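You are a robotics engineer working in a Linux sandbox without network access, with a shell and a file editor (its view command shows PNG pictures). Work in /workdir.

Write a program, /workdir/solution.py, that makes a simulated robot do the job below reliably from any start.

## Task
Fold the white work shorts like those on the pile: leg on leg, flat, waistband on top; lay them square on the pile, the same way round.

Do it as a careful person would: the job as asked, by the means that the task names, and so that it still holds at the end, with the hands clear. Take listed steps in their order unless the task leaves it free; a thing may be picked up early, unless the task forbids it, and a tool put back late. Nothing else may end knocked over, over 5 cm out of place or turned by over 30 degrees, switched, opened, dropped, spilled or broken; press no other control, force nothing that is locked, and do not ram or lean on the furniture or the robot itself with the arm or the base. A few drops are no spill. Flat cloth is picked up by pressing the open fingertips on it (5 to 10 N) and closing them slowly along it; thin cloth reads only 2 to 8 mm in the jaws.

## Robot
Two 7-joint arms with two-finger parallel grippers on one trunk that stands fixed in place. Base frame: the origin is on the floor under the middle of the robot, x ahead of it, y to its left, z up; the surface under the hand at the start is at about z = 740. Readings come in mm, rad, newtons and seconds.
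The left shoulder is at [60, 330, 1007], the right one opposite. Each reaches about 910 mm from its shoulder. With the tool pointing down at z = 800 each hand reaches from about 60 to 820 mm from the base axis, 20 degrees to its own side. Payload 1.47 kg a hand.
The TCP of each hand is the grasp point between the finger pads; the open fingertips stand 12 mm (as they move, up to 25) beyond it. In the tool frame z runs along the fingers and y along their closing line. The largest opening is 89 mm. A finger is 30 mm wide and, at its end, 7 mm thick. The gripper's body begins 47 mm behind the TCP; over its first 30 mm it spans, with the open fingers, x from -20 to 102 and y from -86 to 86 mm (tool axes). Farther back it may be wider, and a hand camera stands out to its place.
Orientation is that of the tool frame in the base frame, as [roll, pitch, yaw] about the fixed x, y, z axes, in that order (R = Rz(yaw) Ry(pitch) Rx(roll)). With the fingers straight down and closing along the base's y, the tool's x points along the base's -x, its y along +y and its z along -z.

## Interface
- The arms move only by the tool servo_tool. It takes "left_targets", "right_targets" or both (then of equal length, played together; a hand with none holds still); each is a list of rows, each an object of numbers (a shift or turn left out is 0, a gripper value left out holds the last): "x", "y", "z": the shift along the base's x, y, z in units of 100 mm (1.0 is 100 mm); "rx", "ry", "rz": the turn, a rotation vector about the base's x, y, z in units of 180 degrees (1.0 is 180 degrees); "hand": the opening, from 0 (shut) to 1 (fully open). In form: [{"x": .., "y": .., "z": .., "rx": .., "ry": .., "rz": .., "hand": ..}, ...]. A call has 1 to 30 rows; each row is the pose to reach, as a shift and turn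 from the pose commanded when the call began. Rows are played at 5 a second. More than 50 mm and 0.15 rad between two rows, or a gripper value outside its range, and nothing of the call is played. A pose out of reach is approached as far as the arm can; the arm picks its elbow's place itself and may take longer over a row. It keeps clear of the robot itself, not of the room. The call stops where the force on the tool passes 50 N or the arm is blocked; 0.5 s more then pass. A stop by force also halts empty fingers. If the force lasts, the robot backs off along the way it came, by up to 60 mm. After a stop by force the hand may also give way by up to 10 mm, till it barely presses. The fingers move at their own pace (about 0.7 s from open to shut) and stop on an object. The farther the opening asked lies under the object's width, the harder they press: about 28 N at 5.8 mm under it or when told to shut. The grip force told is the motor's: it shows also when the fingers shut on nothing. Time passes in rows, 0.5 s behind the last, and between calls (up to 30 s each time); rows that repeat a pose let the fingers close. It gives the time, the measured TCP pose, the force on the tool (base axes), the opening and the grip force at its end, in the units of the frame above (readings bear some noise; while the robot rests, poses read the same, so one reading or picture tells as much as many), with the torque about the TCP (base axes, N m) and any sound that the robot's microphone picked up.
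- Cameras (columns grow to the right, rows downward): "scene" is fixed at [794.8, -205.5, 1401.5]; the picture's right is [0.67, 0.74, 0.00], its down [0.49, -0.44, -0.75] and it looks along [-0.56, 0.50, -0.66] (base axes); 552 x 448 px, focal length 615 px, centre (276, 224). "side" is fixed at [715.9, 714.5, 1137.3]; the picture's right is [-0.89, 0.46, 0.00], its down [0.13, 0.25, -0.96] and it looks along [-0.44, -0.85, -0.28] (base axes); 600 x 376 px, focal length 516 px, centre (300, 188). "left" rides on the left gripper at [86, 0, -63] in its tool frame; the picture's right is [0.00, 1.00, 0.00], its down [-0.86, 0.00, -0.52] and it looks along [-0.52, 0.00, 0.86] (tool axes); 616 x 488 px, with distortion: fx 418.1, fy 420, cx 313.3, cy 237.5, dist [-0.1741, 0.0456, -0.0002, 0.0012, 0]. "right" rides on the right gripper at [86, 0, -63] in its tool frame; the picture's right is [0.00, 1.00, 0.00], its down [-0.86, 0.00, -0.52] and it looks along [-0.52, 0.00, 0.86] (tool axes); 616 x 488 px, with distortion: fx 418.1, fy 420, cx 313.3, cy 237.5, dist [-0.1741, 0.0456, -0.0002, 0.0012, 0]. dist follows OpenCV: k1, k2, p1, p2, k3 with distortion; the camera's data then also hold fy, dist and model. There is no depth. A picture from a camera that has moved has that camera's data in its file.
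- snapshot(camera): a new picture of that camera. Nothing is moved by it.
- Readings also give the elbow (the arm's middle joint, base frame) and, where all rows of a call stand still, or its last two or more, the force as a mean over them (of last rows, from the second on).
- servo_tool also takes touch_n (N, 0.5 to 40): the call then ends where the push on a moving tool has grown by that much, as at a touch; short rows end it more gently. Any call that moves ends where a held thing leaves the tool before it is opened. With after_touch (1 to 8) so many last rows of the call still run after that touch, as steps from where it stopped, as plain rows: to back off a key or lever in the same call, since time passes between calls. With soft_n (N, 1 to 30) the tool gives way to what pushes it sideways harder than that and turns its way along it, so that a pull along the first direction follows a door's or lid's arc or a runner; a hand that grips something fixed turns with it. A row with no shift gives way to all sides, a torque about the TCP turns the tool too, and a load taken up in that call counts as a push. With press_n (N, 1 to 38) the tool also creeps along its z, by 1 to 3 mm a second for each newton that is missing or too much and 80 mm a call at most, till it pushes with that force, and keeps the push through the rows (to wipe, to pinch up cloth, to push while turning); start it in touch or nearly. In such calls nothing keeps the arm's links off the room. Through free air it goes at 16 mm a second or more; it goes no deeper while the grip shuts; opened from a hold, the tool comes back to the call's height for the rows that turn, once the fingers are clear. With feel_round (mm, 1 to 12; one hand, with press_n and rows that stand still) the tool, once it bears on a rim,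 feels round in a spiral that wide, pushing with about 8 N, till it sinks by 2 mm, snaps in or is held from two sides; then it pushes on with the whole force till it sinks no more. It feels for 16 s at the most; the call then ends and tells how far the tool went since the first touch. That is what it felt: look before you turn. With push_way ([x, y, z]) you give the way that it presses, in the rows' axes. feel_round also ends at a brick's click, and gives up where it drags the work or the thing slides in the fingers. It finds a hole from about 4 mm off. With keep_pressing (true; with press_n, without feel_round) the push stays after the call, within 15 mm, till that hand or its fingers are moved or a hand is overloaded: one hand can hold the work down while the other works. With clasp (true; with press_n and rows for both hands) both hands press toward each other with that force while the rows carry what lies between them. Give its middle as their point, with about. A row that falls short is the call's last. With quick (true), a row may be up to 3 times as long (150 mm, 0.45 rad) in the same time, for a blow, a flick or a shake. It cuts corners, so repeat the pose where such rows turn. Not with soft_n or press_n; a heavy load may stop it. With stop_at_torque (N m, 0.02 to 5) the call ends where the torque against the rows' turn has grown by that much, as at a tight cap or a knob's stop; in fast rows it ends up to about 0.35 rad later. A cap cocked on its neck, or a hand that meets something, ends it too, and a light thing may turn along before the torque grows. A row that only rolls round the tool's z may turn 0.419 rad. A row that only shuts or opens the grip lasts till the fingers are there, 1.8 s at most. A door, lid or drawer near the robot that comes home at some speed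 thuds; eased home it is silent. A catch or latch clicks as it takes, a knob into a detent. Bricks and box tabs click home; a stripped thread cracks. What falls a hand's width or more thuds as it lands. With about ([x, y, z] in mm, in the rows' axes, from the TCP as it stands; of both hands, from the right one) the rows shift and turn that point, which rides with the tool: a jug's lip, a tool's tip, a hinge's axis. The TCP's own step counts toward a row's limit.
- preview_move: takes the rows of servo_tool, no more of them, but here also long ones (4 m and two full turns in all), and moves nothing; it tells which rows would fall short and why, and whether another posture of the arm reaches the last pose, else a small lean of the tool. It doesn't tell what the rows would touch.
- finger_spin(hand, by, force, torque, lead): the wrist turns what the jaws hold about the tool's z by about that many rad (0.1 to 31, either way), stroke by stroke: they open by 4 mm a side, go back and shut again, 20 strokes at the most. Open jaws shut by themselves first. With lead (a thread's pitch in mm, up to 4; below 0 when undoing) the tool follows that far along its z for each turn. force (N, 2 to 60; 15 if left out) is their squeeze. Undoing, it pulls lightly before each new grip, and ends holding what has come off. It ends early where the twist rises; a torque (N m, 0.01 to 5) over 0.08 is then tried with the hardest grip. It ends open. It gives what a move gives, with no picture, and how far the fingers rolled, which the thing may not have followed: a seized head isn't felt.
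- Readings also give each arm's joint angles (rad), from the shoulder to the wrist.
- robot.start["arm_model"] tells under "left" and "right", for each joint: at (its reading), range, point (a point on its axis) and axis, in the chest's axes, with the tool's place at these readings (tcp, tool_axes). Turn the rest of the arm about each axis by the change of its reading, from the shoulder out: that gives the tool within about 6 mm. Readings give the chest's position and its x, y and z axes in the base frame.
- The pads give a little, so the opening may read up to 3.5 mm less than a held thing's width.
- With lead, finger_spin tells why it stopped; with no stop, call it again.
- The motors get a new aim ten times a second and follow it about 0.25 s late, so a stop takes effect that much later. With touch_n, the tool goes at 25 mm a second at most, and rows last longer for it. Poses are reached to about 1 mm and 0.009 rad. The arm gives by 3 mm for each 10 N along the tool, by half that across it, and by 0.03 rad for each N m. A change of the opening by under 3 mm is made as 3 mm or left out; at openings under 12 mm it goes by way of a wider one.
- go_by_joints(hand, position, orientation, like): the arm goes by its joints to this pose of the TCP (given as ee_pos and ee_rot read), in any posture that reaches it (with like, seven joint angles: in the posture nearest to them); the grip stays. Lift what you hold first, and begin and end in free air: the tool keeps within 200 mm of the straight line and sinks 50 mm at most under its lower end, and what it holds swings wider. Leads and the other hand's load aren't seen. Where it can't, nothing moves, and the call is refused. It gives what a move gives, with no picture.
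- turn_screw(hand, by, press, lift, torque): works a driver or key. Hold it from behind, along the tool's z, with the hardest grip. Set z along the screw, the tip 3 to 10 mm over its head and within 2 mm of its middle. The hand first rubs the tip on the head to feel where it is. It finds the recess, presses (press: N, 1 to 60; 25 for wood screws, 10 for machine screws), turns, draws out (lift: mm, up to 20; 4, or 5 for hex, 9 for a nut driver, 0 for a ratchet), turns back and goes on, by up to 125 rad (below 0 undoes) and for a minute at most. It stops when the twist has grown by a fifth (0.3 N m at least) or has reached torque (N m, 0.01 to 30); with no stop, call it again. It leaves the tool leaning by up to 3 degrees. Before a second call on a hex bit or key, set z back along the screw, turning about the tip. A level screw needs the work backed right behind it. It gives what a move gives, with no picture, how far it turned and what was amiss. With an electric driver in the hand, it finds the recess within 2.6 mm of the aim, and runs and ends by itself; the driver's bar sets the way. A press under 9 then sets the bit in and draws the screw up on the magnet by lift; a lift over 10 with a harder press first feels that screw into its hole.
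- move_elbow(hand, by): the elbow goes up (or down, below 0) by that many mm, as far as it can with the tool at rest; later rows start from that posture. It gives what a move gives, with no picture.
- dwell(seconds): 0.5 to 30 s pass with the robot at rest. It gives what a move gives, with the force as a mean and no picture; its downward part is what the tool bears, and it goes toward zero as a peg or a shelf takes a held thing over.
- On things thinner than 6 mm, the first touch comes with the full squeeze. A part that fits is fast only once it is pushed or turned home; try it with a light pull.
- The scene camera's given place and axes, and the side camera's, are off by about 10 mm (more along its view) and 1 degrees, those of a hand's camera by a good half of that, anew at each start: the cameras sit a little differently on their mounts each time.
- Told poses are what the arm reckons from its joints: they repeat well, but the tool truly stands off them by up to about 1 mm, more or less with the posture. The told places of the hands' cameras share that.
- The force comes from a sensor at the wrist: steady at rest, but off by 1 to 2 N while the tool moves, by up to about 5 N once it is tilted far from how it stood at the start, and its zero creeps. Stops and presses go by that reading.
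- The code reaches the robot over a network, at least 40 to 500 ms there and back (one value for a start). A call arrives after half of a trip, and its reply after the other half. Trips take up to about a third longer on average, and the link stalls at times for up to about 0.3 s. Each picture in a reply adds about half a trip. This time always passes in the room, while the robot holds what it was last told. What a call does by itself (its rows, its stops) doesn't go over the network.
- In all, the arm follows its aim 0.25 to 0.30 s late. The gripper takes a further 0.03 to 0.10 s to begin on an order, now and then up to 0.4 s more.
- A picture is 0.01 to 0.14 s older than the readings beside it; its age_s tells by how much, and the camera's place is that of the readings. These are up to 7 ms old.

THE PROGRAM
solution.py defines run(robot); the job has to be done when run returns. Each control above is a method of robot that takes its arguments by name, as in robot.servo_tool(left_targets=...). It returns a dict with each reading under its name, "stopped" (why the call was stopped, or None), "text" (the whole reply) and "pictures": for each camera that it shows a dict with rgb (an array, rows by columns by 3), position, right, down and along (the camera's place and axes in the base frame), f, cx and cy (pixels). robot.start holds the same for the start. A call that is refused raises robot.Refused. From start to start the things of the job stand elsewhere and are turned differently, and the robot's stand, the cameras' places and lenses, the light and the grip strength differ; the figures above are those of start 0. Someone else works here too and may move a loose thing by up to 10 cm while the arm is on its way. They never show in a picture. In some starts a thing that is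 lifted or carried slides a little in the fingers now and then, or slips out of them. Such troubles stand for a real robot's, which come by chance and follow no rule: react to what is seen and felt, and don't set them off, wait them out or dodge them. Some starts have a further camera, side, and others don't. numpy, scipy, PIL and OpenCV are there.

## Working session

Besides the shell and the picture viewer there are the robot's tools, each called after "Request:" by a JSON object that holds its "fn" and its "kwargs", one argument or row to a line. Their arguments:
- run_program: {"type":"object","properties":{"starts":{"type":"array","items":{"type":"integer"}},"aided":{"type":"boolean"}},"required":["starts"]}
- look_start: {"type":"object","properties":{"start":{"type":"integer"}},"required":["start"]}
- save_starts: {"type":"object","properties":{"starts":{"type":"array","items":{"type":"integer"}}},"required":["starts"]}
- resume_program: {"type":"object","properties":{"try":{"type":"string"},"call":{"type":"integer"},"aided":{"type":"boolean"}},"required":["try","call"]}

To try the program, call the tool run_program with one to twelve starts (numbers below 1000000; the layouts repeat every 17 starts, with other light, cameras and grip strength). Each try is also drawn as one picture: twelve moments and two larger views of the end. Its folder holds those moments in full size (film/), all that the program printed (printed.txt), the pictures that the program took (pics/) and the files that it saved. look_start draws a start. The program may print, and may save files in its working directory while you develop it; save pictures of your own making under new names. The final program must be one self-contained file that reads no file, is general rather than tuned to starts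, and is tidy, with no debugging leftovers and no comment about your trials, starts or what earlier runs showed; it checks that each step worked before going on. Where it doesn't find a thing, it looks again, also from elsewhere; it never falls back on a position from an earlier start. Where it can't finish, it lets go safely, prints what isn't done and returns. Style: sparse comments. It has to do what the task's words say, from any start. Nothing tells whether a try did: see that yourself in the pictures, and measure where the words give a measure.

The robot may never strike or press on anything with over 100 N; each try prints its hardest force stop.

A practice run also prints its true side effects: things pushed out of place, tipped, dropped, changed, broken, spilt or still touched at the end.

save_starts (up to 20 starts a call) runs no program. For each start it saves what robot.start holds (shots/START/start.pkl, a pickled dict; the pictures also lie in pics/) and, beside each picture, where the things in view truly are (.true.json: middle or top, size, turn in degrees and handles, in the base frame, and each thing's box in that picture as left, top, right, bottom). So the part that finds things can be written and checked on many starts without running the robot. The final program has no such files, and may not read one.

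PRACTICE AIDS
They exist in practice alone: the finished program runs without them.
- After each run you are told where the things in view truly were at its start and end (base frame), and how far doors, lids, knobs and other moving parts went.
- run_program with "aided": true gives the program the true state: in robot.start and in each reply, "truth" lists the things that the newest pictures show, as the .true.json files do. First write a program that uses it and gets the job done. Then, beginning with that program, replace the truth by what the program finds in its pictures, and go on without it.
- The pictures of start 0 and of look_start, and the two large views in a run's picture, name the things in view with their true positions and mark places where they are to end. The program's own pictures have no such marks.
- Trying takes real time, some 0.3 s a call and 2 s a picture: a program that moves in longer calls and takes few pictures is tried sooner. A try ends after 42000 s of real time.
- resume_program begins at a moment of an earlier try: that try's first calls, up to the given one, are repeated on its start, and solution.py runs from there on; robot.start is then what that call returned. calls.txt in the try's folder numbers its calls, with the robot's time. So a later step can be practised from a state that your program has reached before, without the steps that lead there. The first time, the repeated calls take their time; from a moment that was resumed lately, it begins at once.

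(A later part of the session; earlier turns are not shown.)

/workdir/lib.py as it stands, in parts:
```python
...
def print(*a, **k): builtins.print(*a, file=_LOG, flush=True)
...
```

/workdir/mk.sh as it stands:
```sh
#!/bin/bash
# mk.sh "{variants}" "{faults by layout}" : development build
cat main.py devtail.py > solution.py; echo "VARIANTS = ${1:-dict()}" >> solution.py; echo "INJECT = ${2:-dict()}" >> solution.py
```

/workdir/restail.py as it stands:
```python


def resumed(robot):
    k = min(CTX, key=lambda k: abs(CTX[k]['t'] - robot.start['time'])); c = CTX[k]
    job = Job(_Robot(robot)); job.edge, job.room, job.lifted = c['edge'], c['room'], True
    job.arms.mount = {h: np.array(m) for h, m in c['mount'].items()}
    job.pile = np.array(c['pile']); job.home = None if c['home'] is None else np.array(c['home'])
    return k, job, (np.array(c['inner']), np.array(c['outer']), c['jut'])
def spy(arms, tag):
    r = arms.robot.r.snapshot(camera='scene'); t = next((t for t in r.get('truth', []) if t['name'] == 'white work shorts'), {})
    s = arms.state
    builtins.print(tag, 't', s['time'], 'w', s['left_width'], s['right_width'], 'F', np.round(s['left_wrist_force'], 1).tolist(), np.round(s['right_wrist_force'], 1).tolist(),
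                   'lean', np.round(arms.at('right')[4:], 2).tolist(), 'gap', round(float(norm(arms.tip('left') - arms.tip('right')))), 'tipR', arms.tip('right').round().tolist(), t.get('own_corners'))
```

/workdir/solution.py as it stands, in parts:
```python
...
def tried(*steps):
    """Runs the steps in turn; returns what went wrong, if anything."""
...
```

```bash
cd /workdir; cat -n main.py | sed -n 520,991p
```

```text
   520	        spots = origin + grid(np.arange(TABLE_DEPTH + 50), np.arange(1850))
   521	        seen = np.zeros(spots.shape[:2])
   522	        for view in views:
   523	            mask = view.cloth(self.edge)
   524	            if not with_pile:
   525	                pile = view.pixels(resample(self.pile_outline(), 20), PILE_TOP - 8).astype(np.int32)
   526	                mask &= 1 - cv2.dilate(cv2.fillPoly(np.zeros_like(mask), [pile], 1), disk(25))
   527	            seen = np.maximum(seen, view.sample(mask, spots, z))
   528	        contours = cv2.findContours((seen > .4).astype(np.uint8), cv2.RETR_EXTERNAL, cv2.CHAIN_APPROX_NONE)[0]
   529	        return [resample(origin + gaussian_filter1d(c[:, 0, ::-1] * 1., 1, axis=0, mode='wrap'), 1)
   530	                for c in contours if cv2.contourArea(c) > least]
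   531	
   532	    def outline(self, views, near, **options):
   533	        seen = self.outlines(views, **options)
   534	        if not seen:
   535	            raise Trouble('the shorts are not in view')
   536	        return max(seen, key=lambda o: cv2.pointPolygonTest(o.astype(np.float32), tuple(map(float, near)), True))
   537	
   538	    def place_to_spread(self):
   539	        """Middle of the waistband of the spread shorts."""
   540	        low, high = self.room + 350, self.pile_outline()[:, 1].min() - 320
   541	        return np.array([max(730, self.edge + 500), max(min(0, high), min(low, high + 35))])
   542	
   543	    def take(self, h, xy, along, inward, yaw=None, **options):
   544	        other = HANDS[h == 'left']
   545	        if not self.arms.holds(other) and norm((self.arms.at(other) - parked(other))[:3]) > 20:
   546	            self.arms.travel({other: parked(other)})
   547	        for deeper in (0, 7, 14):
   548	            if self.arms.pinch({h: jaws(h, xy + deeper * inward, along, yaw)}, **options):
   549	                return
   550	            self.arms.release({h: -inward})
   551	        raise Trouble('the fingers got no cloth')
   552	
   553	    def inspect(self, tip):
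   554	        view = self.arms.look('left', tip, 290)
   555	        return [c for c in waist_corners(view, self.outline([view], tip)) if norm(c[1] - tip) < 25]
   556	
   557	    def find_first_corner(self):
   558	        for _ in range(3):
   559	            view = self.arms.look('left', self.shorts, 520)
   560	            outline = self.outline([view], self.shorts)
   561	            moved, self.shorts = norm(outline.mean(0) - self.shorts), outline.mean(0)
   562	            if moved < 60:
   563	                break
   564	        tips = []
   565	        for _, tip, _, _ in waist_corners(view, outline):
   566	            if all(norm(tip - t) > 10 for t in tips) and tip[0] > self.edge + 25 and norm(tip - SHOULDER['left']) < 850:
   567	                tips.append(tip)
   568	        seen = [c for tip in tips[:3] for c in self.inspect(tip)]
   569	        best = max(seen, key=lambda c: c[0], default=[0])
   570	        again = self.inspect(best[1]) if best[0] > .22 else []
   571	        return again[0][1:] if again and again[0][0] > .12 else None
   572	
   573	    def take_first_corner(self, tip, band, seam):
   574	        """Returns the yaw at which the held waistband runs off to the right."""
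   575	        facing, inward = bearing('left', tip), unit(band + seam)
   576	        for spot, ridge in ((tip + 5 * band + 9 * seam, band), (tip + 9 * inward, unit(band - seam))):
   577	            turn = wrap(-np.pi / 2 - ang(ridge))
   578	            off = wrap(np.pi / 2 - turn - facing)
   579	            yaw = facing + (off if abs(off) < 2.1 else wrap(off, np.pi))
   580	            if span('left', jaws('left', spot, left_of(ridge), yaw)) < 640:
   581	                break
   582	        self.take('left', spot, left_of(ridge), left_of(ridge) * np.sign(left_of(ridge) @ seam), yaw)
   583	        return wrap(self.arms.at('left')[3] + turn)
   584	
   585	    def place_to_hang(self):
   586	        return np.array([max(300, self.edge + 20), max(self.room + 130, self.place_to_spread()[1] - 220, -230)])
   587	
   588	    def trail(self, path, way, yaw):
   589	        """Hangs the shorts from the left hand and trails them over the table, by (ahead, aside, z, lean)."""
   590	        arms, start, self.lifted = self.arms, self.place_to_hang(), True
   591	        if arms.tip('left')[2] < 840:
   592	            arms.carry({'left': hold('left', arms.tip('left')[:2], 870, arms.at('left')[3])})
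   593	        arms.carry(*[{'left': hold('left', start + (a, b) @ way, z, yaw, -lean * way[0], 622)}
   594	                     for a, b, z, lean in [(0, 0, 1395, 0)] + path])
   595	
   596	    def throw_down(self):
   597	        arms, start = self.arms, self.place_to_hang()
   598	        way = axes(np.arcsin(np.clip((self.pile_outline()[:, 1].min() - 60 - start[1]) / 620, .5, .88)))
   599	        self.trail([(300, 0, 1080, 0), (620, 0, 780, 0)], way, .3)
   600	        self.shorts = start + 330 * way[0]
   601	        arms.release({'left': way[0]})
   602	
   603	    def take_tip(self, h, outline, i):
   604	        inward = left_of(unit(outline[(i + 25) % len(outline)] - outline[i - 25]))
   605	        along = inward if norm(outline[i] - SHOULDER[h]) < 680 else left_of(vec(bearing(h, outline[i])))
   606	        self.take(h, outline[i] + 8 * inward, along, inward)
   607	
   608	    def within_reach(self, outline, hands):
   609	        """Which points of an outline one of these hands can pinch, clear of the other things."""
   610	        pile = self.pile_outline().astype(np.float32)
   611	        free = [cv2.pointPolygonTest(pile, tuple(p), True) < -30 for p in outline]
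   612	        near = np.min([norm(outline - SHOULDER[h]) for h in hands], 0) < 800
   613	        return near & free & (outline[:, 0] > self.edge + 15) & (outline[:, 1] > self.room + 10)
   614	
   615	    def open_out(self, outline):
   616	        """Stretches the shorts between their farthest tip and the one opposite, and lays them down toward the robot.
   617	
   618	        Repeated, this brings the hems into the hands, and the waistband comes to lie free at the far side."""
   619	        arms, y, usable = self.arms, self.place_to_spread()[1], self.within_reach(outline, HANDS)
   620	        self.lifted, self.retakes = True, 0
   621	        far = np.argmax(outline[:, 0] * usable)
   622	        other = np.argmax(norm((outline - outline[far]) * (.6, 1)) * usable)
   623	        ends = dict(zip(HANDS, sorted((far, other), key=lambda i: -outline[i, 1])))
   624	        chord = outline[ends['left']] - outline[ends['right']]
   625	        if chord[1] < 200 or not all(self.within_reach(outline, [h])[i] for h, i in ends.items()):
   626	            usable = self.within_reach(outline, ['left'])
   627	            if not usable.any():
   628	                raise Trouble('the shorts are out of reach')
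   629	            self.take_tip('left', outline, np.argmax(norm(outline - outline.mean(0)) * usable))
   630	            return self.throw_down()
   631	        for h in HANDS:
   632	            self.take_tip(h, outline, ends[h])
   633	        tips, yaws = {h: arms.tip(h)[:2] for h in HANDS}, {h: arms.at(h)[3] + np.pi / 2 - ang(chord) for h in HANDS}
   634	        x, end, half = min(self.edge + 560, 790), max(self.edge + 45, 310), min(norm(chord) / 2 - 30, 250)
   635	        depth = min(abs(chord[0]), 440)
   636	
   637	        def tipped(near, angle):
   638	            lift = {h: .95 * depth * vec(angle) * (ends[h] == far) for h in HANDS}
   639	            return {h: hold(h, np.array([near + lift[h][0], tips[h][1]]), 850 + lift[h][1], arms.at(h)[3]) for h in HANDS}
   640	
   641	        def both(x, z, half):
   642	            return {h: hold(h, np.array([x, y + SIDE[h] * half]), z, yaws[h], limit=622) for h in HANDS}
   643	
   644	        # Tipping the far end over toward the robot sheds a flap that lies on top.
   645	        near = outline[other, 0]
   646	        arms.carry(tipped(near, .3), tipped(near + 30, 1.1), tipped(490, 2.1), both(x - 250, 1260, half))
   647	        arms.move(both(x - 250, 1260, 275), step=5, touch_n=4)
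   648	        half = (arms.tip('left') - arms.tip('right'))[1] / 2 - 8
   649	        arms.carry(both(x, 1260, half), both(x, 1235, half), both(x - 300, 950, half), both(end, 768, half))
   650	        arms.release({h: (-.5, SIDE[h]) for h in HANDS})
   651	        self.shorts = np.array([end + 220, y])
   652	
   653	    def take_off_pile(self):
   654	        spot = self.pile[:2] + (10, 0) @ axes(self.pile[2])
   655	        self.take('left', spot, left_of(vec(bearing('left', spot))), np.zeros(2), opening=.4, surface=PILE_TOP)
   656	        self.throw_down()
   657	
   658	    def retake_waist(self):
   659	        """Takes both waist corners of shorts that have been lifted before, once these lie free."""
   660	        if not self.locate_shorts():
   661	            self.take_off_pile()
   662	        views = self.overview(self.shorts)
   663	        outline = self.outline(views, self.shorts)
   664	        corners = waistband(views[0], outline)
   665	        if not corners or self.retakes > 1:
   666	            self.open_out(outline)
   667	            raise Trouble('the waistband did not come free')
   668	        far, left = axes(ang(corners['left'] - corners['right']) - np.pi / 2)
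   669	        self.retakes += 1
   670	        for h in HANDS:
   671	            self.take(h, corners[h] - 3 * SIDE[h] * left - 14 * far, left, -SIDE[h] * left)
   672	        return {h: self.arms.at(h)[3] - ang(far) for h in HANDS}
   673	
   674	    def take_second_corner(self, yaw):
   675	        """Trails the shorts so that the far end of the waistband lies free, and takes it."""
   676	        arms, way = self.arms, axes(np.pi / 2 - .5)
   677	        for turn in (-.93, -.45, -1.3, -.7) if yaw > 0 else (-.15, .2, -.5, 0):
   678	            self.trail([(300, 0, 1130, 0), (370, -125, 1090, 0), (500, -85, 950, .25), (600, 0, 860, .5)], way, yaw + turn)
   679	            near, grip = self.place_to_hang() + (350, -150) @ way, arms.tip('left')[:2]
   680	            view = arms.look('right', near, 450, alone=False)
   681	            for score, tip, band, seam in waist_corners(view, self.outline([view], near), sure=True):
   682	                if score > .03 and 240 < norm(grip - tip) < 390 and band @ unit(grip - tip) > .5 and seam @ left_of(band) > 0:
   683	                    turn = wrap(np.pi / 2 - ang(band))
   684	                    self.take('right', tip + 14 * band + 8 * seam, left_of(band), seam, -np.pi / 2 - turn)
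   685	                    return arms.at('right')[3] + turn
   686	            arms.travel({'right': parked('right')})
   687	        raise Trouble('the second corner of the waistband was not found')
   688	
   689	    def lay_flat(self, yaws):
   690	        """Hangs the shorts from both waist corners, stretches the waistband and lays them down."""
   691	        arms, (x, y) = self.arms, self.place_to_spread()
   692	
   693	        def both(x, z, half, lean=0):
   694	            return {h: hold(h, np.array([x, y + SIDE[h] * half]), z, yaws[h], (lean, 0), 622) for h in HANDS}
   695	
   696	        tips = {h: arms.tip(h)[:2] for h in HANDS}
   697	        middle = (tips['left'] + tips['right']) / 2
   698	        half, near = min(150, norm(tips['left'] - middle)), max(250, x - 520)
   699	        arms.carry({h: hold(h, t + 15 * unit(middle - t), 880, arms.at(h)[3]) for h, t in tips.items()},
   700	                   both(near, 1245, half, .2))
   701	        arms.move(both(near, 1245, 195, .2), step=5, touch_n=5)
   702	        half = (arms.tip('left') - arms.tip('right'))[1] / 2 - 3
   703	        arms.carry(both(near + 45, 1200, half, .1), both(x - 230, 980, half), both(x - 15, 765, half))
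   704	        arms.release({h: (1, .3 * SIDE[h]) for h in HANDS})
   705	        return {h: np.array([x, y + SIDE[h] * (half + 10)]) for h in HANDS}
   706	
   707	    def overview(self, middle):
   708	        h = 'left' if middle[1] > -60 else 'right'
   709	        return [self.arms.look(h, middle + (x, 0), 560, 0) for x in (110, -130)]
   710	
   711	    def measure_flat(self, corners):
   712	        """Corners and axes of the spread shorts, and how much each leg lacks of its width."""
   713	        middle = (corners['left'] + corners['right']) / 2 - (240, 0)
   714	        outline = self.outline(self.overview(middle), middle + (100, 0))
   715	        waist = {h: extreme(outline, corners[h], (1, SIDE[h])) for h in HANDS}
   716	        frame = axes(ang(waist['left'] - waist['right']) - np.pi / 2)
   717	        top = (waist['left'] + waist['right']) / 2
   718	        flat = SimpleNamespace(waist=waist, frame=frame, top=top, hem={}, lack={}, flap={})
   719	        up, across = ((outline - top) @ frame.T).T
   720	        if norm(waist['left'] - waist['right']) < 300 or not 430 < -up.min() < 540:
   721	            raise Trouble('the shorts did not open')
   722	        for h in HANDS:
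   723	            out = across * SIDE[h]
   724	            cuts = [np.sort(np.r_[0, out[(np.abs(up - u) < .7) & (out > -8)]]) for u in (-220, -320, -380, -435)]
   725	            widths = [c[-1] - max(c[c < c[-1] - 50], default=0) for c in cuts]
   726	            flat.lack[h] = max(np.subtract((250, 262, 257, 250), widths))
   727	            flat.hem[h] = outline[np.argmax(out - up)]
   728	            flat.flap[h] = flap_corner(outline, flat.hem[h], frame[0], SIDE[h] * frame[1])
   729	        return flat
   730	
   731	    def smooth_leg(self, h, flat):
   732	        """Pulls a leg out straight by the corner of its hem."""
   733	        arms, far, out = self.arms, flat.frame[0], SIDE[h] * flat.frame[1]
   734	        self.take(h, flat.hem[h] - 4 * out + 17 * far, out, -out)
   735	        start, to, yaw = arms.tip(h)[:2], flat.top - 441 * far + 290 * out, arms.at(h)[3]
   736	        arms.carry(*[{h: hold(h, start + (to - start) * t, z, yaw)} for t, z in ((.25, 772), (.75, 772), (1, 762))], step=30)
   737	        arms.release({h: out})
   738	        return self.measure_flat(flat.waist)
   739	
   740	    def open_flap(self, h, flat):
   741	        """Turns the folded-over side of a leg back by its corner."""
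   742	        far, out = flat.frame[0], SIDE[h] * flat.frame[1]
   743	        self.take(h, flat.flap[h] + 4 * out + 2 * far, out, far, opening=.45)
   744	        self.flip(h, flat.top - 456 * far + 285 * out, 50)
   745	        self.arms.release({h: out})
   746	        return self.measure_flat(flat.waist)
   747	
   748	    def untuck(self, h, flat):
   749	        """Lifts a hem beside its corner and drags it inward, so that a corner that is turned under rolls out."""
   750	        arms, far, out = self.arms, flat.frame[0], SIDE[h] * flat.frame[1]
   751	        self.take(h, flat.hem[h] - 80 * out + 15 * far, out, far)
   752	        start, yaw = arms.tip(h)[:2] + 10 * far, arms.at(h)[3]
   753	        arms.carry(*[{h: hold(h, start - inward * out, z, yaw)} for inward, z in ((10, 880), (20, 830), (80, 770))], step=30)
   754	        arms.release({h: -far})
   755	        return self.measure_flat(flat.waist)
   756	
   757	    def take_waist(self):
   758	        corner = self.find_first_corner()
   759	        if not corner:
   760	            self.open_out(self.outline(self.overview(self.shorts), self.shorts))
   761	            raise Trouble('no corner of the waistband was found')
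   762	        yaw = self.take_first_corner(*corner)
   763	        return {'left': yaw, 'right': self.take_second_corner(yaw)}
   764	
   765	    def spread(self):
   766	        corners = self.lay_flat(self.retake_waist() if self.lifted else self.take_waist())
   767	        self.shorts = (corners['left'] + corners['right']) / 2 - (240, 0)
   768	        flat = self.measure_flat(corners)
   769	        if max(flat.lack.values()) > 200:
   770	            self.retakes += 1
   771	            raise Trouble('the shorts did not open')
   772	        for h in HANDS:
   773	            if flat.lack[h] > 40 and flat.flap[h] is not None:
   774	                flat = self.open_flap(h, flat)
   775	            swung = h == 'right' and (flat.top - flat.hem[h]) @ flat.frame[1] < 275
   776	            if flat.lack[h] > 22 or swung:
   777	                flat = self.smooth_leg(h, flat)
   778	            if flat.lack[h] > 25:
   779	                flat = self.smooth_leg(h, self.untuck(h, flat))
   780	        if max(flat.lack.values()) > 25:
   781	            raise Trouble('the shorts did not lie flat')
   782	        return flat
   783	
   784	    def flip(self, h, to, rise, turn=0):
   785	        """Carries the pinched corner over in an arc."""
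   786	        start, yaw = self.arms.tip(h)[:2], self.arms.at(h)[3]
   787	        self.arms.carry(*[{h: hold(h, start + (to - start) * (1 - np.cos(t)) / 2 - (18 * np.sin(t), 0),
   788	                                   765 + rise * np.sin(t), yaw + turn * t / np.pi)}
   789	                          for t in np.linspace(0, np.pi, 7)[1:]])
   790	
   791	    def fold_leg_on_leg(self, flat):
   792	        arms, (far, left), waist, middle, hem = self.arms, flat.frame, flat.waist, flat.top, flat.hem['right']
   793	        h = min(HANDS, key=lambda k: max(norm(c - SHOULDER[k]) for c in waist.values()))
   794	        # Where reach is short, the jaws turn so as to lean along the arm, and pinch a little nearer.
   795	        spot = waist['left'] - 2 * left - 14 * far
   796	        pinches = [(n * far, vec(ang(left) + a)) for n, a in ((0, 0), (0, .15), (0, .3), (9, .3), (18, .3))]
   797	        nearer, along = min(pinches, key=lambda p: max(642, span(h, jaws(h, spot - p[0], p[1]))))
   798	        self.take(h, spot - nearer, along, -left)
   799	        self.flip(h, waist['right'] + 32 * left + 9 * far - nearer, 130)
   800	        arms.release({h: -left})
   801	        outline = self.outline(self.overview(middle - 240 * far), middle - 200 * far - 80 * left)
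   802	        corner = extreme(outline, middle - 280 * far + 230 * left, left, 130)
   803	        self.take(h, corner - 8 * left, left, -left)
   804	        self.flip(h, hem + 18 * far + 9 * left, 165, -np.pi / 4)
   805	        arms.release({h: -.4 * (far + left)})
   806	        return middle - 235 * far - 140 * left
   807	
   808	    def measure_half(self, middle):
   809	        """Ends of the line along which the halved shorts are to be folded across, and how far the waist juts past it."""
   810	        outline = self.outline(self.overview(middle), middle)
   811	        top, corner = (outline[np.argmax(outline @ way)] for way in ((1, 1.2), (1, -.35)))
   812	        xs = top[0] - np.arange(40, 240, 20)
   813	        slope = np.polyfit(xs, [outline[np.abs(outline[:, 0] - x) < 2, 1].max(initial=-999) for x in xs], 1)
   814	        frame = axes(np.arctan(slope[0]))
   815	        local = (outline - top) @ frame.T
   816	        if not (430 < -local[:, 0].min() < 520 and 275 < np.ptp(local[:, 1]) < 360 and local[:, 1].max() < 35):
   817	            raise Trouble('the legs do not lie on each other')
   818	        seam = outline[local[:, 1] < -200]
   819	        inner = top + (-FOLD_LENGTH, local[np.abs(local[:, 0] + 235) < 15, 1].max()) @ frame
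   820	        # The lower the fold meets the side seam, the wider the shorts come out.
   821	        for length in np.hypot(FOLD_LENGTH + 8, 85) + np.arange(0, 13, 3):
   822	            outer = seam[np.argmin(np.abs(norm(seam - corner) - length))]
   823	            across = unit(inner - outer)
   824	            jut = max(0, (top - inner) @ across)
   825	            if np.ptp(outline @ across) > 314 or jut > 7:
   826	                break
   827	        return inner, outer, jut
   828	
   829	    def aside(self, pile, gap):
   830	        """How far to the right of its way to this pile the right hand has to stay for its reach."""
   831	        far, left = axes(pile[2])
   832	
   833	        def reaches(s, z, aside):
   834	            xy = pile[:2] + (LAY_END[0] + s) * far + (LAY_END[1] - gap - aside) * left
   835	            return span('right', hold('right', xy, PILE_TOP + z, np.pi / 2, limit=645)) < 646
   836	
   837	        needs = [next((o for o in range(0, 200, 10) if reaches(s, z, o)), 200) for s, z in LAY]
   838	        return np.maximum.accumulate(needs[::-1])[::-1]
   839	
   840	    def shove(self, goal):
   841	        """Slides the pile to this place by pushing its side with both open fingertips."""
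   842	        arms, way = self.arms, axes(goal[2]) @ (goal - self.pile)[:2]
   843	        side, half, slant = (1, 158, 0) if way[1] < 0 else (-1, 147, -.1)
   844	        contact, out = side * np.array([half * way[0] / way[1], half + 15]), side * axes(goal[2] + slant)[1]
   845	        first, last = (p[:2] + contact @ axes(p[2]) for p in (self.pile, goal))
   846	        start = jaws('left', first + 35 * out, left_of(out), ang(out))
   847	        if side < 0:
   848	            start[4:] = -.25 * out
   849	
   850	        def at(xy, z):
   851	            return {'left': np.r_[xy - 12 * start[4:], z, start[3:]]}
   852	
   853	        arms.travel({'right': parked('right'), 'left': hold('left', start[:2], TABLE + 140, start[3], start[4:])})
   854	        arms.move(at(first + 35 * out, TABLE + 80), at(first + 35 * out, TABLE + 35), step=30)
   855	        arms.move(at(first + 35 * out, TABLE), step=5, touch_n=4)
   856	        z = arms.at('left')[2] + 4
   857	        pushed = z < TABLE + 38 and arms.move(at(first + 30 * out, z), at(first, z), at(last, z), step=14)
   858	        here = arms.tip('left')[:2]
   859	        arms.move(at(here + 25 * out, z + 15), at(here + 30 * out, z + 130))
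   860	        if not pushed:
   861	            raise Trouble('the pile could not be slid')
   862	        self.pile = goal
   863	
   864	    def bring_pile_near(self, gap, clear):
   865	        """Both hands have to reach the pile; where they do not, it is slid nearer for the time being."""
   866	        if (self.aside(self.pile, gap) <= (130, 110, 40, 10, 0, 0)).all():
   867	            return
   868	        places = [self.pile + np.r_[d * vec(self.pile[2] - np.pi / 2 - a), 0] for d in range(40, 400, 20) for a in (0, .15, .3)]
   869	        places = [p for p in places if ((p[:2] + FOLDED @ axes(p[2])).min(0) > (self.edge + 10, clear)).all()]
   870	        if places:
   871	            self.home = self.pile if self.home is None else self.home
   872	            self.shove(min(places, key=lambda p: self.aside(p + (5, 10, 0), gap).sum()))
   873	            self.locate_pile()
   874	
   875	    def put_pile_back(self):
   876	        for _ in range(2):
   877	            if self.home is None:
   878	                return
   879	            self.shove(self.home)
   880	            place, fit = find_pile(self.arms.look('left', self.home[:2], 520, self.home[2]), self.edge)
   881	            if fit > .7 and abs((place - self.home)[:2] @ axes(place[2])[1]) > 25:
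   882	                self.pile = place
   883	            else:
   884	                self.home = None
   885	        if self.home is not None:
   886	            raise Trouble('the pile is not back in its place')
   887	
   888	    def lay_on_pile(self, inner, outer, jut):
   889	        """Lifts the halved shorts along the cross fold and trails them onto the pile, waistband first."""
   890	        arms, across, (far, left) = self.arms, unit(inner - outer), axes(self.pile[2] - .012)
   891	        offsets = self.aside(self.pile, norm(inner - outer) - 38)
   892	        if offsets[0] > 160 or offsets[-1] > 10:
   893	            raise Trouble('the pile is out of reach')
   894	        spots = {'left': inner - 19 * across, 'right': outer + 22 * across}
   895	        for opening in (.75, .9):
   896	            if arms.pinch({h: jaws(h, xy, left_of(across), 1) for h, xy in spots.items()}, opening):
   897	                break
   898	            arms.release({h: (0, 0) for h in HANDS}, opening)
   899	        else:
   900	            raise Trouble('the fingers got no cloth')
   901	        tips = {h: arms.tip(h)[:2] for h in HANDS}
   902	        gap = norm(tips['left'] - tips['right']) + 3
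   903	        yaws = {h: arms.at(h)[3] - ang(across) for h in HANDS}
   904	        arms.firm_up('right')
   905	
   906	        def both(xy, z, across):
   907	            return {h: hold(h, xy - across * gap * (h == 'right'), z, yaws[h] + ang(across), limit=645) for h in HANDS}
   908	
   909	        end = self.pile[:2] + LAY_END @ (far, left) - .6 * jut * left
   910	        ways = [both(end + s * far - o * left, PILE_TOP + z, left) for (s, z), o in zip(LAY, offsets)]
   911	        arms.carry(both(tips['left'], 850, across), both(tips['left'] - 40 * left_of(across), 1085, across))
   912	        arms.carry(ways[0])
   913	        arms.carry(*ways[1:])
   914	        arms.release({h: -.5 * far for h in HANDS}, .4)
   915	        arms.travel({'right': hold('right', np.array([420., 50]), 1000, .8)})
   916	
   917	    def pat_down(self):
   918	        """Flattens the cross fold and the corner of the waistband, where they were pinched."""
   919	        arms, frame = self.arms, axes(self.pile[2])
   920	        for spot in ((-108, -95), (-108, 10), (-108, 118), (105, -5)):
   921	            p = jaws('left', self.pile[:2] + spot @ frame, frame[1])
   922	            above = {'left': hold('left', p[:2], PILE_TOP + 90, p[3], p[4:])}
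   923	            arms.travel(above, .4)
   924	            arms.move({'left': np.r_[p[:2], PILE_TOP + 75, p[3:]]})
   925	            arms.move({'left': np.r_[p[:2], PILE_TOP + 24, p[3:]]}, step=5, touch_n=10)
   926	            arms.move(above, step=30)
   927	
   928	    def overhang(self):
   929	        """How far the shorts stand out over the pile's far, left, near and right edges."""
   930	        view = self.arms.look('left', self.pile[:2], 560, self.pile[2])
   931	        local = (self.outline([view], self.pile[:2], z=PILE_TOP + 18, with_pile=True) - self.pile[:2]) @ axes(self.pile[2]).T
   932	        return np.r_[local.max(0) - FOLDED.max(0), FOLDED.min(0) - local.min(0)]
   933	
   934	    def let_go(self):
   935	        """Lays down whatever is held and parks the hands."""
   936	        arms = self.arms
   937	
   938	        def clear(hands):
   939	            for h in hands:
   940	                if arms.tip(h)[2] < 850:
   941	                    arms.release({h: (0, 0)})
   942	                elif arms.state[h + '_width'] < 25:
   943	                    arms.grip([h], 1)
   944	            if hands:
   945	                arms.travel({h: parked(h) for h in hands[::-1]})
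   946	
   947	        holding = [h for h in HANDS if arms.holds(h)]
   948	        clear([h for h in HANDS if h not in holding])
   949	        if holding == ['left']:
   950	            tried(self.throw_down)
   951	        tips = {h: arms.tip(h) for h in holding if arms.holds(h)}
   952	        if tips and max(t[2] for t in tips.values()) > 840:
   953	            shift = self.place_to_spread() - np.mean([t[:2] for t in tips.values()], 0)
   954	            arms.move(*[{h: hold(h, t[:2] + shift - (back, 0), z, arms.at(h)[3]) for h, t in tips.items()}
   955	                        for back, z in ((380, 1150), (60, 790))])
   956	            self.shorts = self.place_to_spread() - (220, 0)
   957	        if tips:
   958	            arms.release({h: (0, 0) for h in tips})
   959	        clear(holding)
   960	
   961	    def fold(self):
   962	        inner, outer, jut = self.measure_half(self.fold_leg_on_leg(self.spread()))
   963	        self.locate_pile()
   964	        self.bring_pile_near(norm(inner - outer) - 38, inner[1] + 70)
   965	        self.lay_on_pile(inner, outer, jut)
   966	        self.pat_down()
   967	        if self.overhang().max() > 26:
   968	            raise Trouble('the shorts do not lie square on the pile')
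   969	
   970	
   971	def tried(*steps):
   972	    """Runs the steps in turn; returns what went wrong, if anything."""
   973	    try:
   974	        for step in steps:
   975	            step()
   976	    except Trouble as trouble:
   977	        return str(trouble)
   978	
   979	
   980	def run(robot):
   981	    job = Job(robot)
   982	    trouble = tried(job.survey) and tried(job.survey)
   983	    for _ in range(0 if trouble else ATTEMPTS):
   984	        trouble = tried(job.fold)
   985	        untidy = tried(job.let_go, job.put_pile_back) and tried(job.let_go, job.put_pile_back)
   986	        if untidy or not trouble or job.arms.state['time'] > PATIENCE:
   987	            trouble = ', and '.join(filter(None, (trouble, untidy)))
   988	            break
   989	    tried(job.let_go)
   990	    if trouble:
   991	        print(f'Not done: {trouble}.')
```

```bash
cd /workdir; cat devtail.py; sed -n 55,72p runs/027_start217/calls.txt; sed -n 55,72p runs/025_start217/calls.txt; cat ev2.py
```

```text
# ---- development only ----
import builtins, time, zlib, functools, traceback
_LOG = open('log.txt', 'w'); _T0 = time.time(); _STACK = []
def _log(*a): builtins.print(*a, file=_LOG, flush=True)
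def _fmt(v):
    if isinstance(v, SimpleNamespace): v = vars(v)
    if isinstance(v, dict): return '{' + ', '.join(f'{k}: {_fmt(x)}' for k, x in v.items()) + '}'
    if isinstance(v, (list, tuple)): return '[' + ', '.join(_fmt(x) for x in v[:6]) + ']'
    if isinstance(v, np.ndarray): return str(np.round(v, 2).tolist()) if v.size < 12 else f'<{v.shape}>'
    if isinstance(v, (float, np.floating)): return str(round(float(v), 2))
    return str(v) if isinstance(v, (int, str, bool, np.integer, type(None))) else '.'
def _trace(fn, scope=True):
    @functools.wraps(fn)
    def g(*a, **k):
        if scope: _STACK.append(fn.__name__)
        try:
            r = fn(*a, **k); _log('=', fn.__name__, _fmt(r)); return r
        except Trouble as e:
            _log('= TROUBLE', fn.__name__, e); raise
        finally:
            if scope: _STACK.pop()
    return g
for _n, _f in list(vars(Job).items()):
    if callable(_f) and _n not in ('__init__', 'outline', 'outlines', 'pile_outline', 'place_to_spread', 'place_to_hang', 'overview', 'aside', 'within_reach', 'on_pile'): setattr(Job, _n, _trace(_f))
for _n in ('table_edge', 'mount_error', 'find_pile', 'waist_corners'): globals()[_n] = _trace(globals()[_n], False)
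class _Robot:
    def __init__(s, r): s.r = r; s.start = r.start; s.Refused = r.Refused; s.n = 0; s.arms = Arms(r)
    def __getattr__(s, name):
        def call(**k):
            if time.time() - _T0 > LIMIT: raise TimeoutError
            s.n += 1; r = getattr(s.r, name)(**k); tag = _STACK[-1] if _STACK else ''
            if name == 'snapshot':
                t = next((t for t in r.get('truth', []) if t['name'] == 'white work shorts'), None)
                p = [(t['centre'], t['yaw']) for t in r.get('truth', []) if t['name'].startswith('folded')]
                _log(f"snap {tag} ('{k['camera']}',)", {**({a: t[a] for a in ('own_corners', 'neck', 'lies_open', 'top_z', 'corners')} if t else {}), 'pile': p})
                return r
            s.arms.state = r
            _log(s.n, '/'.join(_STACK[-2:]), name[:5], 't', r['time'], 'real', round(time.time() - _T0), *[
                f"| {h[0]} {np.round(s.arms.at(h)[:3]).astype(int).tolist()} {np.round(s.arms.at(h)[3:], 2).tolist()} F{round(float(norm(np.array(r[h + '_wrist_force']))), 1)} w{r[h + '_width']} e{np.round(r[h + '_elbow']).astype(int).tolist()} q{np.round(r[h + '_joint angles'], 1).tolist()}"
                for h in HANDS if h + '_targets' in k or k.get('hand') == h])
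            for l in r['text'].split('\n'):
                if l and not l.startswith(('left_', 'right_', 'time', 'chest', 'left joints', 'right joints', 'stops so', 'hardest press')) and 'as much as was asked' not in l: _log('   !', l)
            if tag in SPY and name == 'servo_tool' and len(k.get('left_targets', k.get('right_targets'))) > 3 and not k.get('quick'):
                cam = 'side' if 'side' in s.start['pictures'] else 'scene'
                q = s.r.snapshot(camera=cam); t = next((t for t in q.get('truth', []) if t['name'] == 'white work shorts'), {})
                _log(f"snap spy_{tag} ('{cam}',)", {a: t.get(a) for a in ('own_corners', 'neck')})
            return r
        return call
SPY = (); LIMIT = 9800
_run = run
def run(robot):
    rng = np.random.default_rng(zlib.crc32(robot.start['pictures']['left']['rgb'].tobytes()))
    for name, values in VARIANTS.items():
        globals()[name] = values[rng.integers(len(values))]; _log('variant', name, globals()[name])
    _log('left', robot.start['left_ee_pos'])
    try: _run(_Robot(robot))
    except TimeoutError: _log('= TIMEOUT'); builtins.print('dev time limit')
_PILE = {0:(506,550),1:(517,533),2:(509,604),3:(575,303),4:(447,506),5:(464,398),6:(435,399),7:(596,423),8:(508,662),9:(468,496),10:(517,493),11:(636,322),12:(482,509),13:(614,336),14:(580,460),15:(493,601),16:(535,704)}
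_FAULT = [None]
def _inject(name, when):
    fn = getattr(Job, name)
    def g(self, *a, **k):
        r = fn(self, *a, **k)
        if name == 'survey': _FAULT[0] = INJECT.get(min(_PILE, key=lambda i: norm(self.pile[:2] + (3, 1) - _PILE[i]))); _log('variant FAULT', _FAULT[0])
        elif _FAULT[0] == when: _FAULT[0] = None; _log('= INJECTED', when); raise Trouble('injected')
        return r
    setattr(Job, name, g)
_inject('survey', 0); _inject('measure_half', 'half'); _inject('overhang', 'pile'); _inject('measure_flat', 'flat')
_carry = Arms.carry
def _dropping(self, *goals, **k):
    _carry(self, *goals, **k)
    if _STACK and (_FAULT[0], _STACK[-1]) in (('drop', 'lay_on_pile'), ('hang', 'lay_flat')):
        _FAULT[0] = None; _log('= INJECTED drop'); self.grip(['right'], .3); self.grip(['right'], 0)
Arms.carry = _dropping
_ffc = Job.find_first_corner
def _no_corner(self):
    if _FAULT[0] == 'heap': _FAULT[0] = None; _log('= INJECTED heap'); return None
    return _ffc(self)
Job.find_first_corner = _no_corner
_tsc = Job.take_second_corner
def _fall(self, yaw):
    if _FAULT[0] == 'fall':
        _FAULT[0] = None; _log('= INJECTED fall'); self.lifted = True; a = self.arms
        a.carry({'left': hold('left', a.tip('left')[:2], 870, a.at('left')[3])}, {'left': hold('left', self.place_to_spread() - (260, 0), 1330, yaw - .9)})
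        a.grip(['left'], .3); a.grip(['left'], 0); raise Trouble('fell')
    return _tsc(self, yaw)
Job.take_second_corner = _fall
STOP_FLAT = False
_spread = Job.spread
def _stop(self):
    r = _spread(self)
    if STOP_FLAT and _FAULT[0] is None: _log('= SPREAD_DONE'); raise TimeoutError
    return r
Job.spread = _stop
INJECT = {}
55 96.2 s servo_tool
56 97.2 s servo_tool
57 99.3 s servo_tool
58 103.5 s go_by_joints
59 106.3 s go_by_joints
60 108.3 s servo_tool
61 108.3 s snapshot
62 110.7 s go_by_joints
63 112.7 s servo_tool
64 112.7 s snapshot
65 115.0 s go_by_joints
66 116.2 s servo_tool
67 117.4 s servo_tool
68 119.7 s servo_tool
69 121.2 s servo_tool
70 122.8 s servo_tool
71 124.0 s servo_tool
72 125.2 s servo_tool
55 96.5 s servo_tool
56 97.7 s servo_tool
57 99.8 s servo_tool
58 103.9 s go_by_joints
59 105.9 s go_by_joints
60 107.9 s servo_tool
61 108.0 s snapshot
62 109.8 s go_by_joints
63 111.0 s servo_tool
64 111.0 s snapshot
65 114.0 s go_by_joints
66 115.2 s servo_tool
67 116.3 s servo_tool
68 117.3 s servo_tool
69 119.3 s servo_tool
70 123.0 s go_by_joints
71 124.2 s servo_tool
72 126.5 s go_by_joints
import sys, glob, numpy as np, cv2, tools, re
from main import *
from ld import patch, label
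# unaided runs: packet in the true frame of the pile's top pair
TRUE={0:(506,550,4),1:(517,533,16),2:(509,604,-20),3:(575,303,-9),4:(447,506,16),5:(464,398,-2),6:(435,399,18),7:(596,423,15),8:(508,662,20),9:(468,496,21),10:(517,493,-21),11:(636,322,-10),12:(482,509,3),13:(614,336,-5),14:(580,460,2),15:(493,601,0),16:(535,703,17)}
MOVED=eval(sys.argv[2]) if len(sys.argv)>2 else {}
def cams(r):
    P={h:sorted(glob.glob(f'{r}/pics/*_{h}.png'))[1:] for h in HANDS}
    D={h:[tools.load(f) for f in P[h][:3]] for h in HANDS}
    edge=table_edge([View(D[h][0]) for h in HANDS])
    M={h:mount_error(D[h],edge) for h in HANDS}
    return P,M,table_edge([View(D[h][0],M[h]) for h in HANDS])
if __name__=='__main__':
    ims=[]
    for r in sorted(glob.glob(f'runs/{sys.argv[1]}_start*')):
        k=int(r.split('start')[-1]); P,M,edge=cams(r)
        v=View(tools.load(P['left'][-1]),M['left']); x,y,a=MOVED.get(k,TRUE[k%17]); A=axes(np.radians(a)); c=np.array([x,y],float); S=210
        j=Job.__new__(Job); j.edge=edge
        try:
            loc=(j.outline([v],c,z=790,with_pile=True)-c)@A.T
            over=np.r_[loc.max(0)-(139,158.5),(-139,-158.5)-loc.min(0)].round().astype(int).tolist()
        except Trouble: over=None
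        print(k,k%17,'over true box far,left,near,right',over,open(r+'/printed.txt').read().strip())
        im=patch([v],c,A,np.arange(S-20,-S+20,-1.),np.arange(S,-S,-1.),790)
        px=lambda b,a:(int(S-b),int(S-20-a))
        for m,col in ((0,(0,255,0)),(15,(255,255,0)),(-25,(0,200,255))): cv2.rectangle(im,px(158.5+m,139+m),px(-158.5-m,-139-m),col,1)
        ims.append(label(im,f'{k}({k%17}) {over}'))
    tools.save('pics/s1.png',tools.grid(ims,4,ims[0].shape[1],ims[0].shape[0]))
```

```bash
cd /workdir; grep -n "measure_flat\|lay_flat \|^= lay_flat" runs/027_start217/log.txt | head -12 | cut -c1-330; grep -n "^= " runs/025_start217/log.txt 2>/dev/null | head; cat > exp7.py <<'EOF'
def run(robot):
    k, job, _ = resumed(robot); arms = job.arms
    real = job.lay_flat, job.retake_waist
    def rest(yaws):
        job.lay_flat, job.retake_waist = real
        return CORNERS
    job.lay_flat, job.retake_waist = rest, lambda: None
    for _ in range(2):
        trouble = tried(job.fold); builtins.print('fold', trouble, tried(job.let_go, job.put_pile_back), arms.state['time'])
        if not trouble: break
EOF
./mk.sh; cat ctx217.txt restail.py exp7.py >> solution.py; echo "CORNERS = {'left': np.array([832., 84]), 'right': np.array([840., -295])}" >> solution.py; python3 -c "import ast;ast.parse(open('solution.py').read())"
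```

```text
4:4 spread/measure_flat go_by t 103.5 real 55 | l [371, 400, 1150] [-0.0, 0.5, -0.0] F0.9 w39.9 e[-126, 263, 1230] q[-0.3, -0.9, 0.0, 2.4, 0.2, 1.2, -0.4]
5:5 spread/measure_flat go_by t 106.3 real 57 | r [630, -106, 1209] [0.0, 0.38, 0.01] F0.4 w39.9 e[179, -271, 1273] q[0.5, 0.3, -0.1, 1.1, -0.1, 1.4, 0.4]
6:6 spread/measure_flat servo t 108.3 real 58 | l [370, 400, 1150] [-0.0, 0.5, -0.0] F0.5 w88.9 e[-127, 263, 1228] q[-0.3, -0.9, 0.0, 2.4, 0.2, 1.2, -0.4] | r [629, -105, 1210] [0.0, 0.38, 0.01] F0.4 w88.9 e[179, -271, 1273] q[0.5, 0.3, -0.1, 1.1, -0.1, 1.4, 0.4]
7:snap measure_flat ('right',) {'own_corners': [[372.0, 129.0, 755.0], [365.0, -263.0, 759.0], [843.0, -281.0, 763.0], [838.0, 74.0, 746.0]], 'neck': [843.0, -123.0, 741.0], 'lies_open': 0.81, 'top_z': 776.0, 'corners': [[372.0, 129.0, 755.0], [381.0, -329.0, 753.0], [843.0, -290.0, 758.0], [834.0, 81.0, 750.0]], 'pile': []}
8:8 spread/measure_flat go_by t 110.7 real 59 | r [402, -101, 1211] [0.0, 0.37, -0.0] F0.3 w88.9 e[15, -370, 1299] q[0.7, -0.4, 0.0, 1.8, -0.2, 1.4, 0.7]
9:9 spread/measure_flat servo t 112.7 real 61 | l [370, 400, 1150] [0.01, 0.51, 0.0] F0.4 w88.9 e[-129, 262, 1227] q[-0.3, -0.9, 0.0, 2.4, 0.2, 1.2, -0.4] | r [401, -101, 1211] [0.0, 0.36, -0.0] F0.3 w88.9 e[16, -369, 1299] q[0.7, -0.4, 0.0, 1.8, -0.2, 1.4, 0.7]
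10:snap measure_flat ('right',) {'own_corners': [[372.0, 129.0, 755.0], [365.0, -263.0, 759.0], [843.0, -281.0, 763.0], [838.0, 74.0, 746.0]], 'neck': [843.0, -123.0, 741.0], 'lies_open': 0.81, 'top_z': 776.0, 'corners': [[372.0, 129.0, 755.0], [381.0, -329.0, 753.0], [843.0, -290.0, 758.0], [834.0, 81.0, 750.0]], 'pile': []}
11:= measure_flat {waist: {left: [833.78, 83.54], right: [846.25, -297.35]}, frame: [[1.0, 0.03], [-0.03, 1.0]], top: [840.02, -106.9], hem: {left: [371.22, 138.36], right: [378.48, -331.41]}, lack: {left: 1.99, right: 85.44}}
21:19 smooth_leg/measure_flat go_by t 127.8 real 104 | r [640, -111, 1209] [0.0, 0.39, 0.01] F0.4 w39.9 e[185, -267, 1270] q[0.5, 0.3, -0.1, 1.1, -0.1, 1.4, 0.4]
22:20 smooth_leg/measure_flat servo t 128.9 real 104 | l [370, 400, 1150] [-0.0, 0.5, -0.0] F0.5 w88.9 e[-127, 263, 1229] q[-0.3, -0.9, 0.0, 2.4, 0.2, 1.2, -0.4] | r [640, -111, 1210] [-0.0, 0.38, 0.01] F0.5 w88.9 e[187, -267, 1268] q[0.5, 0.3, -0.1, 1.1, -0.1, 1.4, 0.4]
23:snap measure_flat ('right',) {'own_corners': [[370.0, 122.0, 755.0], [369.0, -375.0, 755.0], [837.0, -289.0, 762.0], [800.0, 44.0, 751.0]], 'neck': [824.0, -137.0, 741.0], 'lies_open': 0.81, 'top_z': 773.0, 'corners': [[372.0, 125.0, 741.0], [390.0, -425.0, 749.0], [838.0, -298.0, 758.0], [800.0, 44.0, 751.0]], 'pile': []}
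24:22 smooth_leg/measure_flat go_by t 130.8 real 106 | r [411, -107, 1210] [0.0, 0.36, -0.0] F0.3 w88.9 e[17, -368, 1299] q[0.7, -0.4, -0.0, 1.8, -0.2, 1.4, 0.7]
```

Request:
{"fn": "resume_program", "kwargs": {
  "try": "027_start217",
  "call": 64,
  "aided": true
}}

```text
start 217: the program ran to its end; ended at 289 s after 105 calls; force stops 0; side effects: none; picture: runs/028_start217/film.png
truly, at the start (base frame, mm): white work shorts middle [589.0, -6.0, 773.0], its own corners (two of the hem, then the upper outer ends) [[540.0, -3.0, 741.0], [562.0, -118.0, 741.0], [672.0, -117.0, 745.0], [677.0, 34.0, 743.0]], the middle of its top edge [621.0, -79.0, 741.0], 19% lying open; folded white work shorts middle [614.0, 336.0, 764.0], turned -95.0 degrees; folded white work shorts middle [606.0, 342.0, 748.0], turned -98.0 degrees
truly, at the end (base frame, mm): white work shorts middle [604.0, 353.0, 783.0], its own corners (two of the hem, then the upper outer ends) [[633.0, 199.0, 774.0], [663.0, 184.0, 779.0], [757.0, 323.0, 784.0], [742.0, 300.0, 788.0]], the middle of its top edge [757.0, 482.0, 788.0], 31% lying open; ribbed paste roller middle [450.0, -570.0, 772.0], turned -90.0 degrees; press roller middle [520.0, -570.0, 772.0], turned -90.0 degrees; roller rest middle [545.0, -570.0, 758.0], turned -90.0 degrees; guide rod middle [580.0, -570.0, 772.0], turned -90.0 degrees
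fold None None 289.4
```

```bash
cd /workdir; grep "^= \|!" runs/028_start217/log.txt | cut -c1-380; ls runs/028_start217/pics
```

```text
= measure_flat {waist: {left: [833.89, 83.15], right: [846.32, -296.29]}, frame: [[1.0, 0.03], [-0.03, 1.0]], top: [840.1, -106.57], hem: {left: [372.23, 139.16], right: [377.56, -331.85]}, lack: {left: 2.17, right: 84.35}, flap: {left: None, right: [356.19, -270.19]}}
= take None
= flip None
= measure_flat {waist: {left: [833.14, 83.45], right: [843.99, -299.64]}, frame: [[1.0, 0.03], [-0.03, 1.0]], top: [838.57, -108.1], hem: {left: [370.19, 138.3], right: [391.18, -431.5]}, lack: {left: 1.89, right: 4.22}, flap: {left: None, right: None}}
= open_flap {waist: {left: [833.14, 83.45], right: [843.99, -299.64]}, frame: [[1.0, 0.03], [-0.03, 1.0]], top: [838.57, -108.1], hem: {left: [370.19, 138.3], right: [391.18, -431.5]}, lack: {left: 1.89, right: 4.22}, flap: {left: None, right: None}}
= spread {waist: {left: [833.14, 83.45], right: [843.99, -299.64]}, frame: [[1.0, 0.03], [-0.03, 1.0]], top: [838.57, -108.1], hem: {left: [370.19, 138.3], right: [391.18, -431.5]}, lack: {left: 1.89, right: 4.22}, flap: {left: None, right: None}}
= take None
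= flip None
= take None
= flip None
= fold_leg_on_leg [607.62, -254.69]
= measure_half [[584.94, -132.65], [588.6, -407.68], 12.57]
= find_pile [[610.48, 335.31, -0.1], 0.96]
= locate_pile None
= bring_pile_near None
= lay_on_pile None
= pat_down None
= overhang [12.15, 5.8, 1.97, 10.13]
= fold None
= let_go None
= put_pile_back None
083_right.json
083_right.png
086_right.json
086_right.png
090_right.json
090_right.png
104_right.json
104_right.png
107_right.json
107_right.png
120_right.json
120_right.png
124_right.json
124_right.png
137_right.json
137_right.png
140_right.json
140_right.png
145_left.json
145_left.png
203_left.json
203_left.png
```

View /workdir/runs/028_start217/film.png

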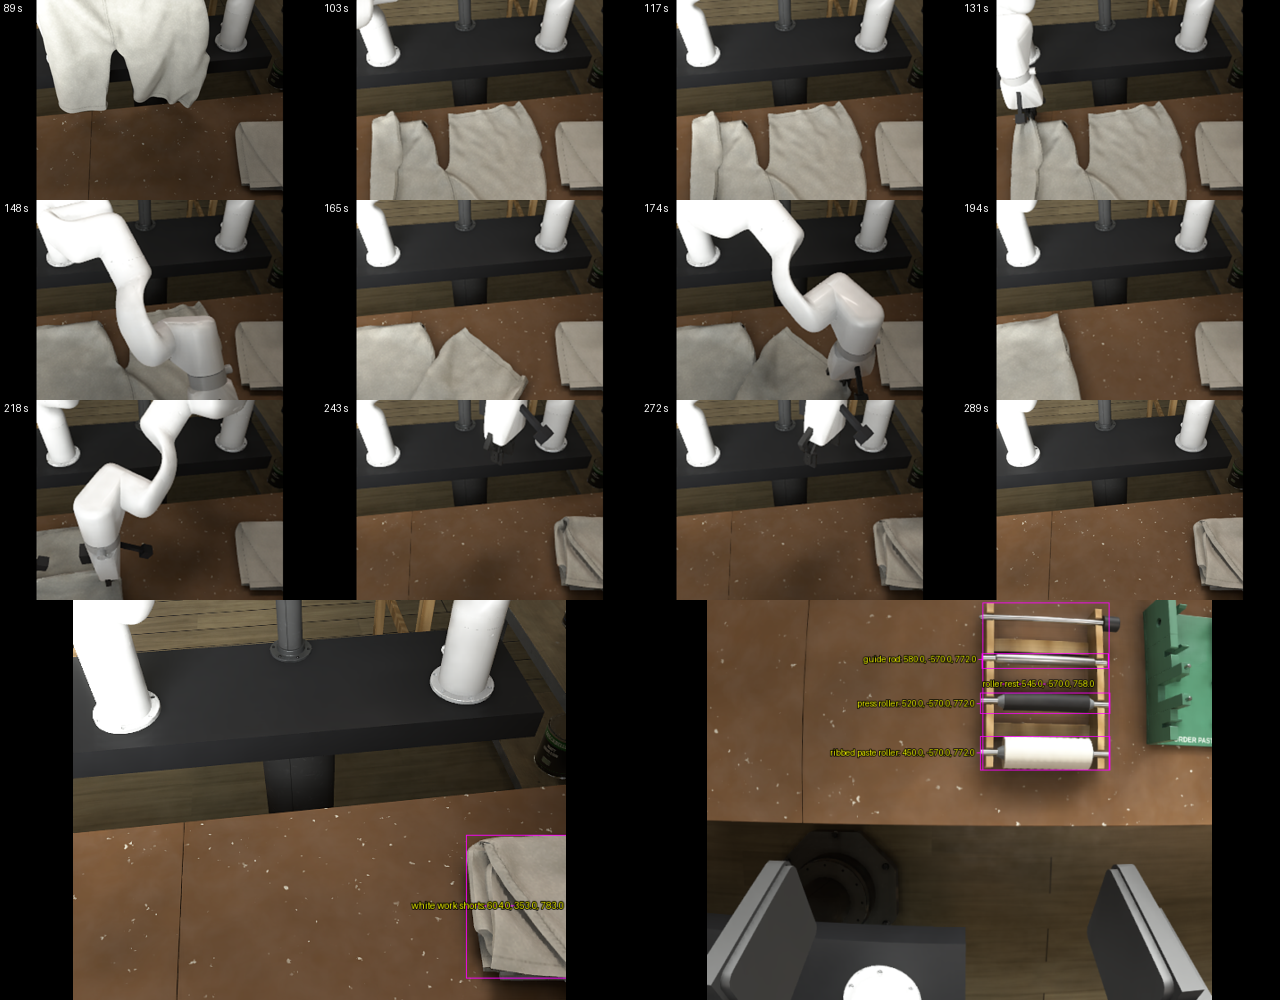

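View /workdir/runs/028_start217/pics/203_left.png

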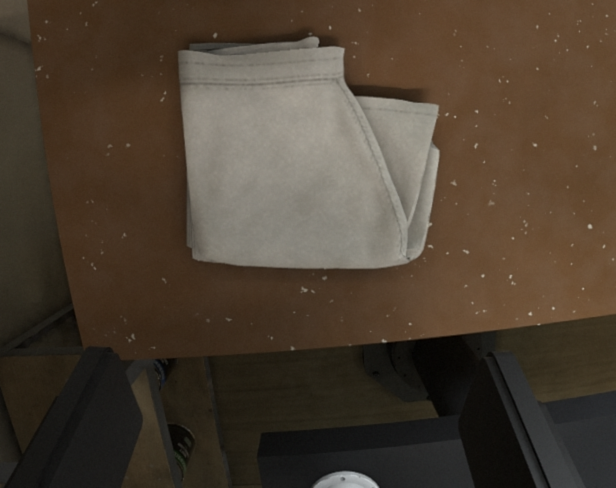

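```bash
cd /workdir; ./mk.sh; cat ctx217.txt restail.py exp7.py >> solution.py; echo "CORNERS = {'left': np.array([851., 83]), 'right': np.array([867., -295])}" >> solution.py; python3 -c "import ast;ast.parse(open('solution.py').read())"; tail -3 solution.py
```

```text
        trouble = tried(job.fold); builtins.print('fold', trouble, tried(job.let_go, job.put_pile_back), arms.state['time'])
        if not trouble: break
CORNERS = {'left': np.array([851., 83]), 'right': np.array([867., -295])}
```

Request:
{"fn": "resume_program", "kwargs": {
  "try": "025_start217",
  "call": 64,
  "aided": true
}}

```text
start 217: the program ran to its end; ended at 255 s after 91 calls; force stops 0; side effects: none; picture: runs/029_start217/film.png
truly, at the start (base frame, mm): white work shorts middle [589.0, -6.0, 773.0], its own corners (two of the hem, then the upper outer ends) [[540.0, -3.0, 741.0], [562.0, -118.0, 741.0], [672.0, -117.0, 745.0], [677.0, 34.0, 743.0]], the middle of its top edge [621.0, -79.0, 741.0], 19% lying open; folded white work shorts middle [614.0, 336.0, 764.0], turned -95.0 degrees; folded white work shorts middle [606.0, 342.0, 748.0], turned -98.0 degrees
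truly, at the end (base frame, mm): white work shorts middle [609.0, 348.0, 782.0], its own corners (two of the hem, then the upper outer ends) [[639.0, 189.0, 774.0], [665.0, 179.0, 780.0], [759.0, 299.0, 779.0], [734.0, 277.0, 791.0]], the middle of its top edge [768.0, 461.0, 790.0], 31% lying open; ribbed paste roller middle [450.0, -570.0, 772.0], turned -90.0 degrees; press roller middle [520.0, -570.0, 772.0], turned -90.0 degrees; roller rest middle [545.0, -570.0, 758.0], turned -90.0 degrees; guide rod middle [580.0, -570.0, 772.0], turned -90.0 degrees
fold None None 255.0
```

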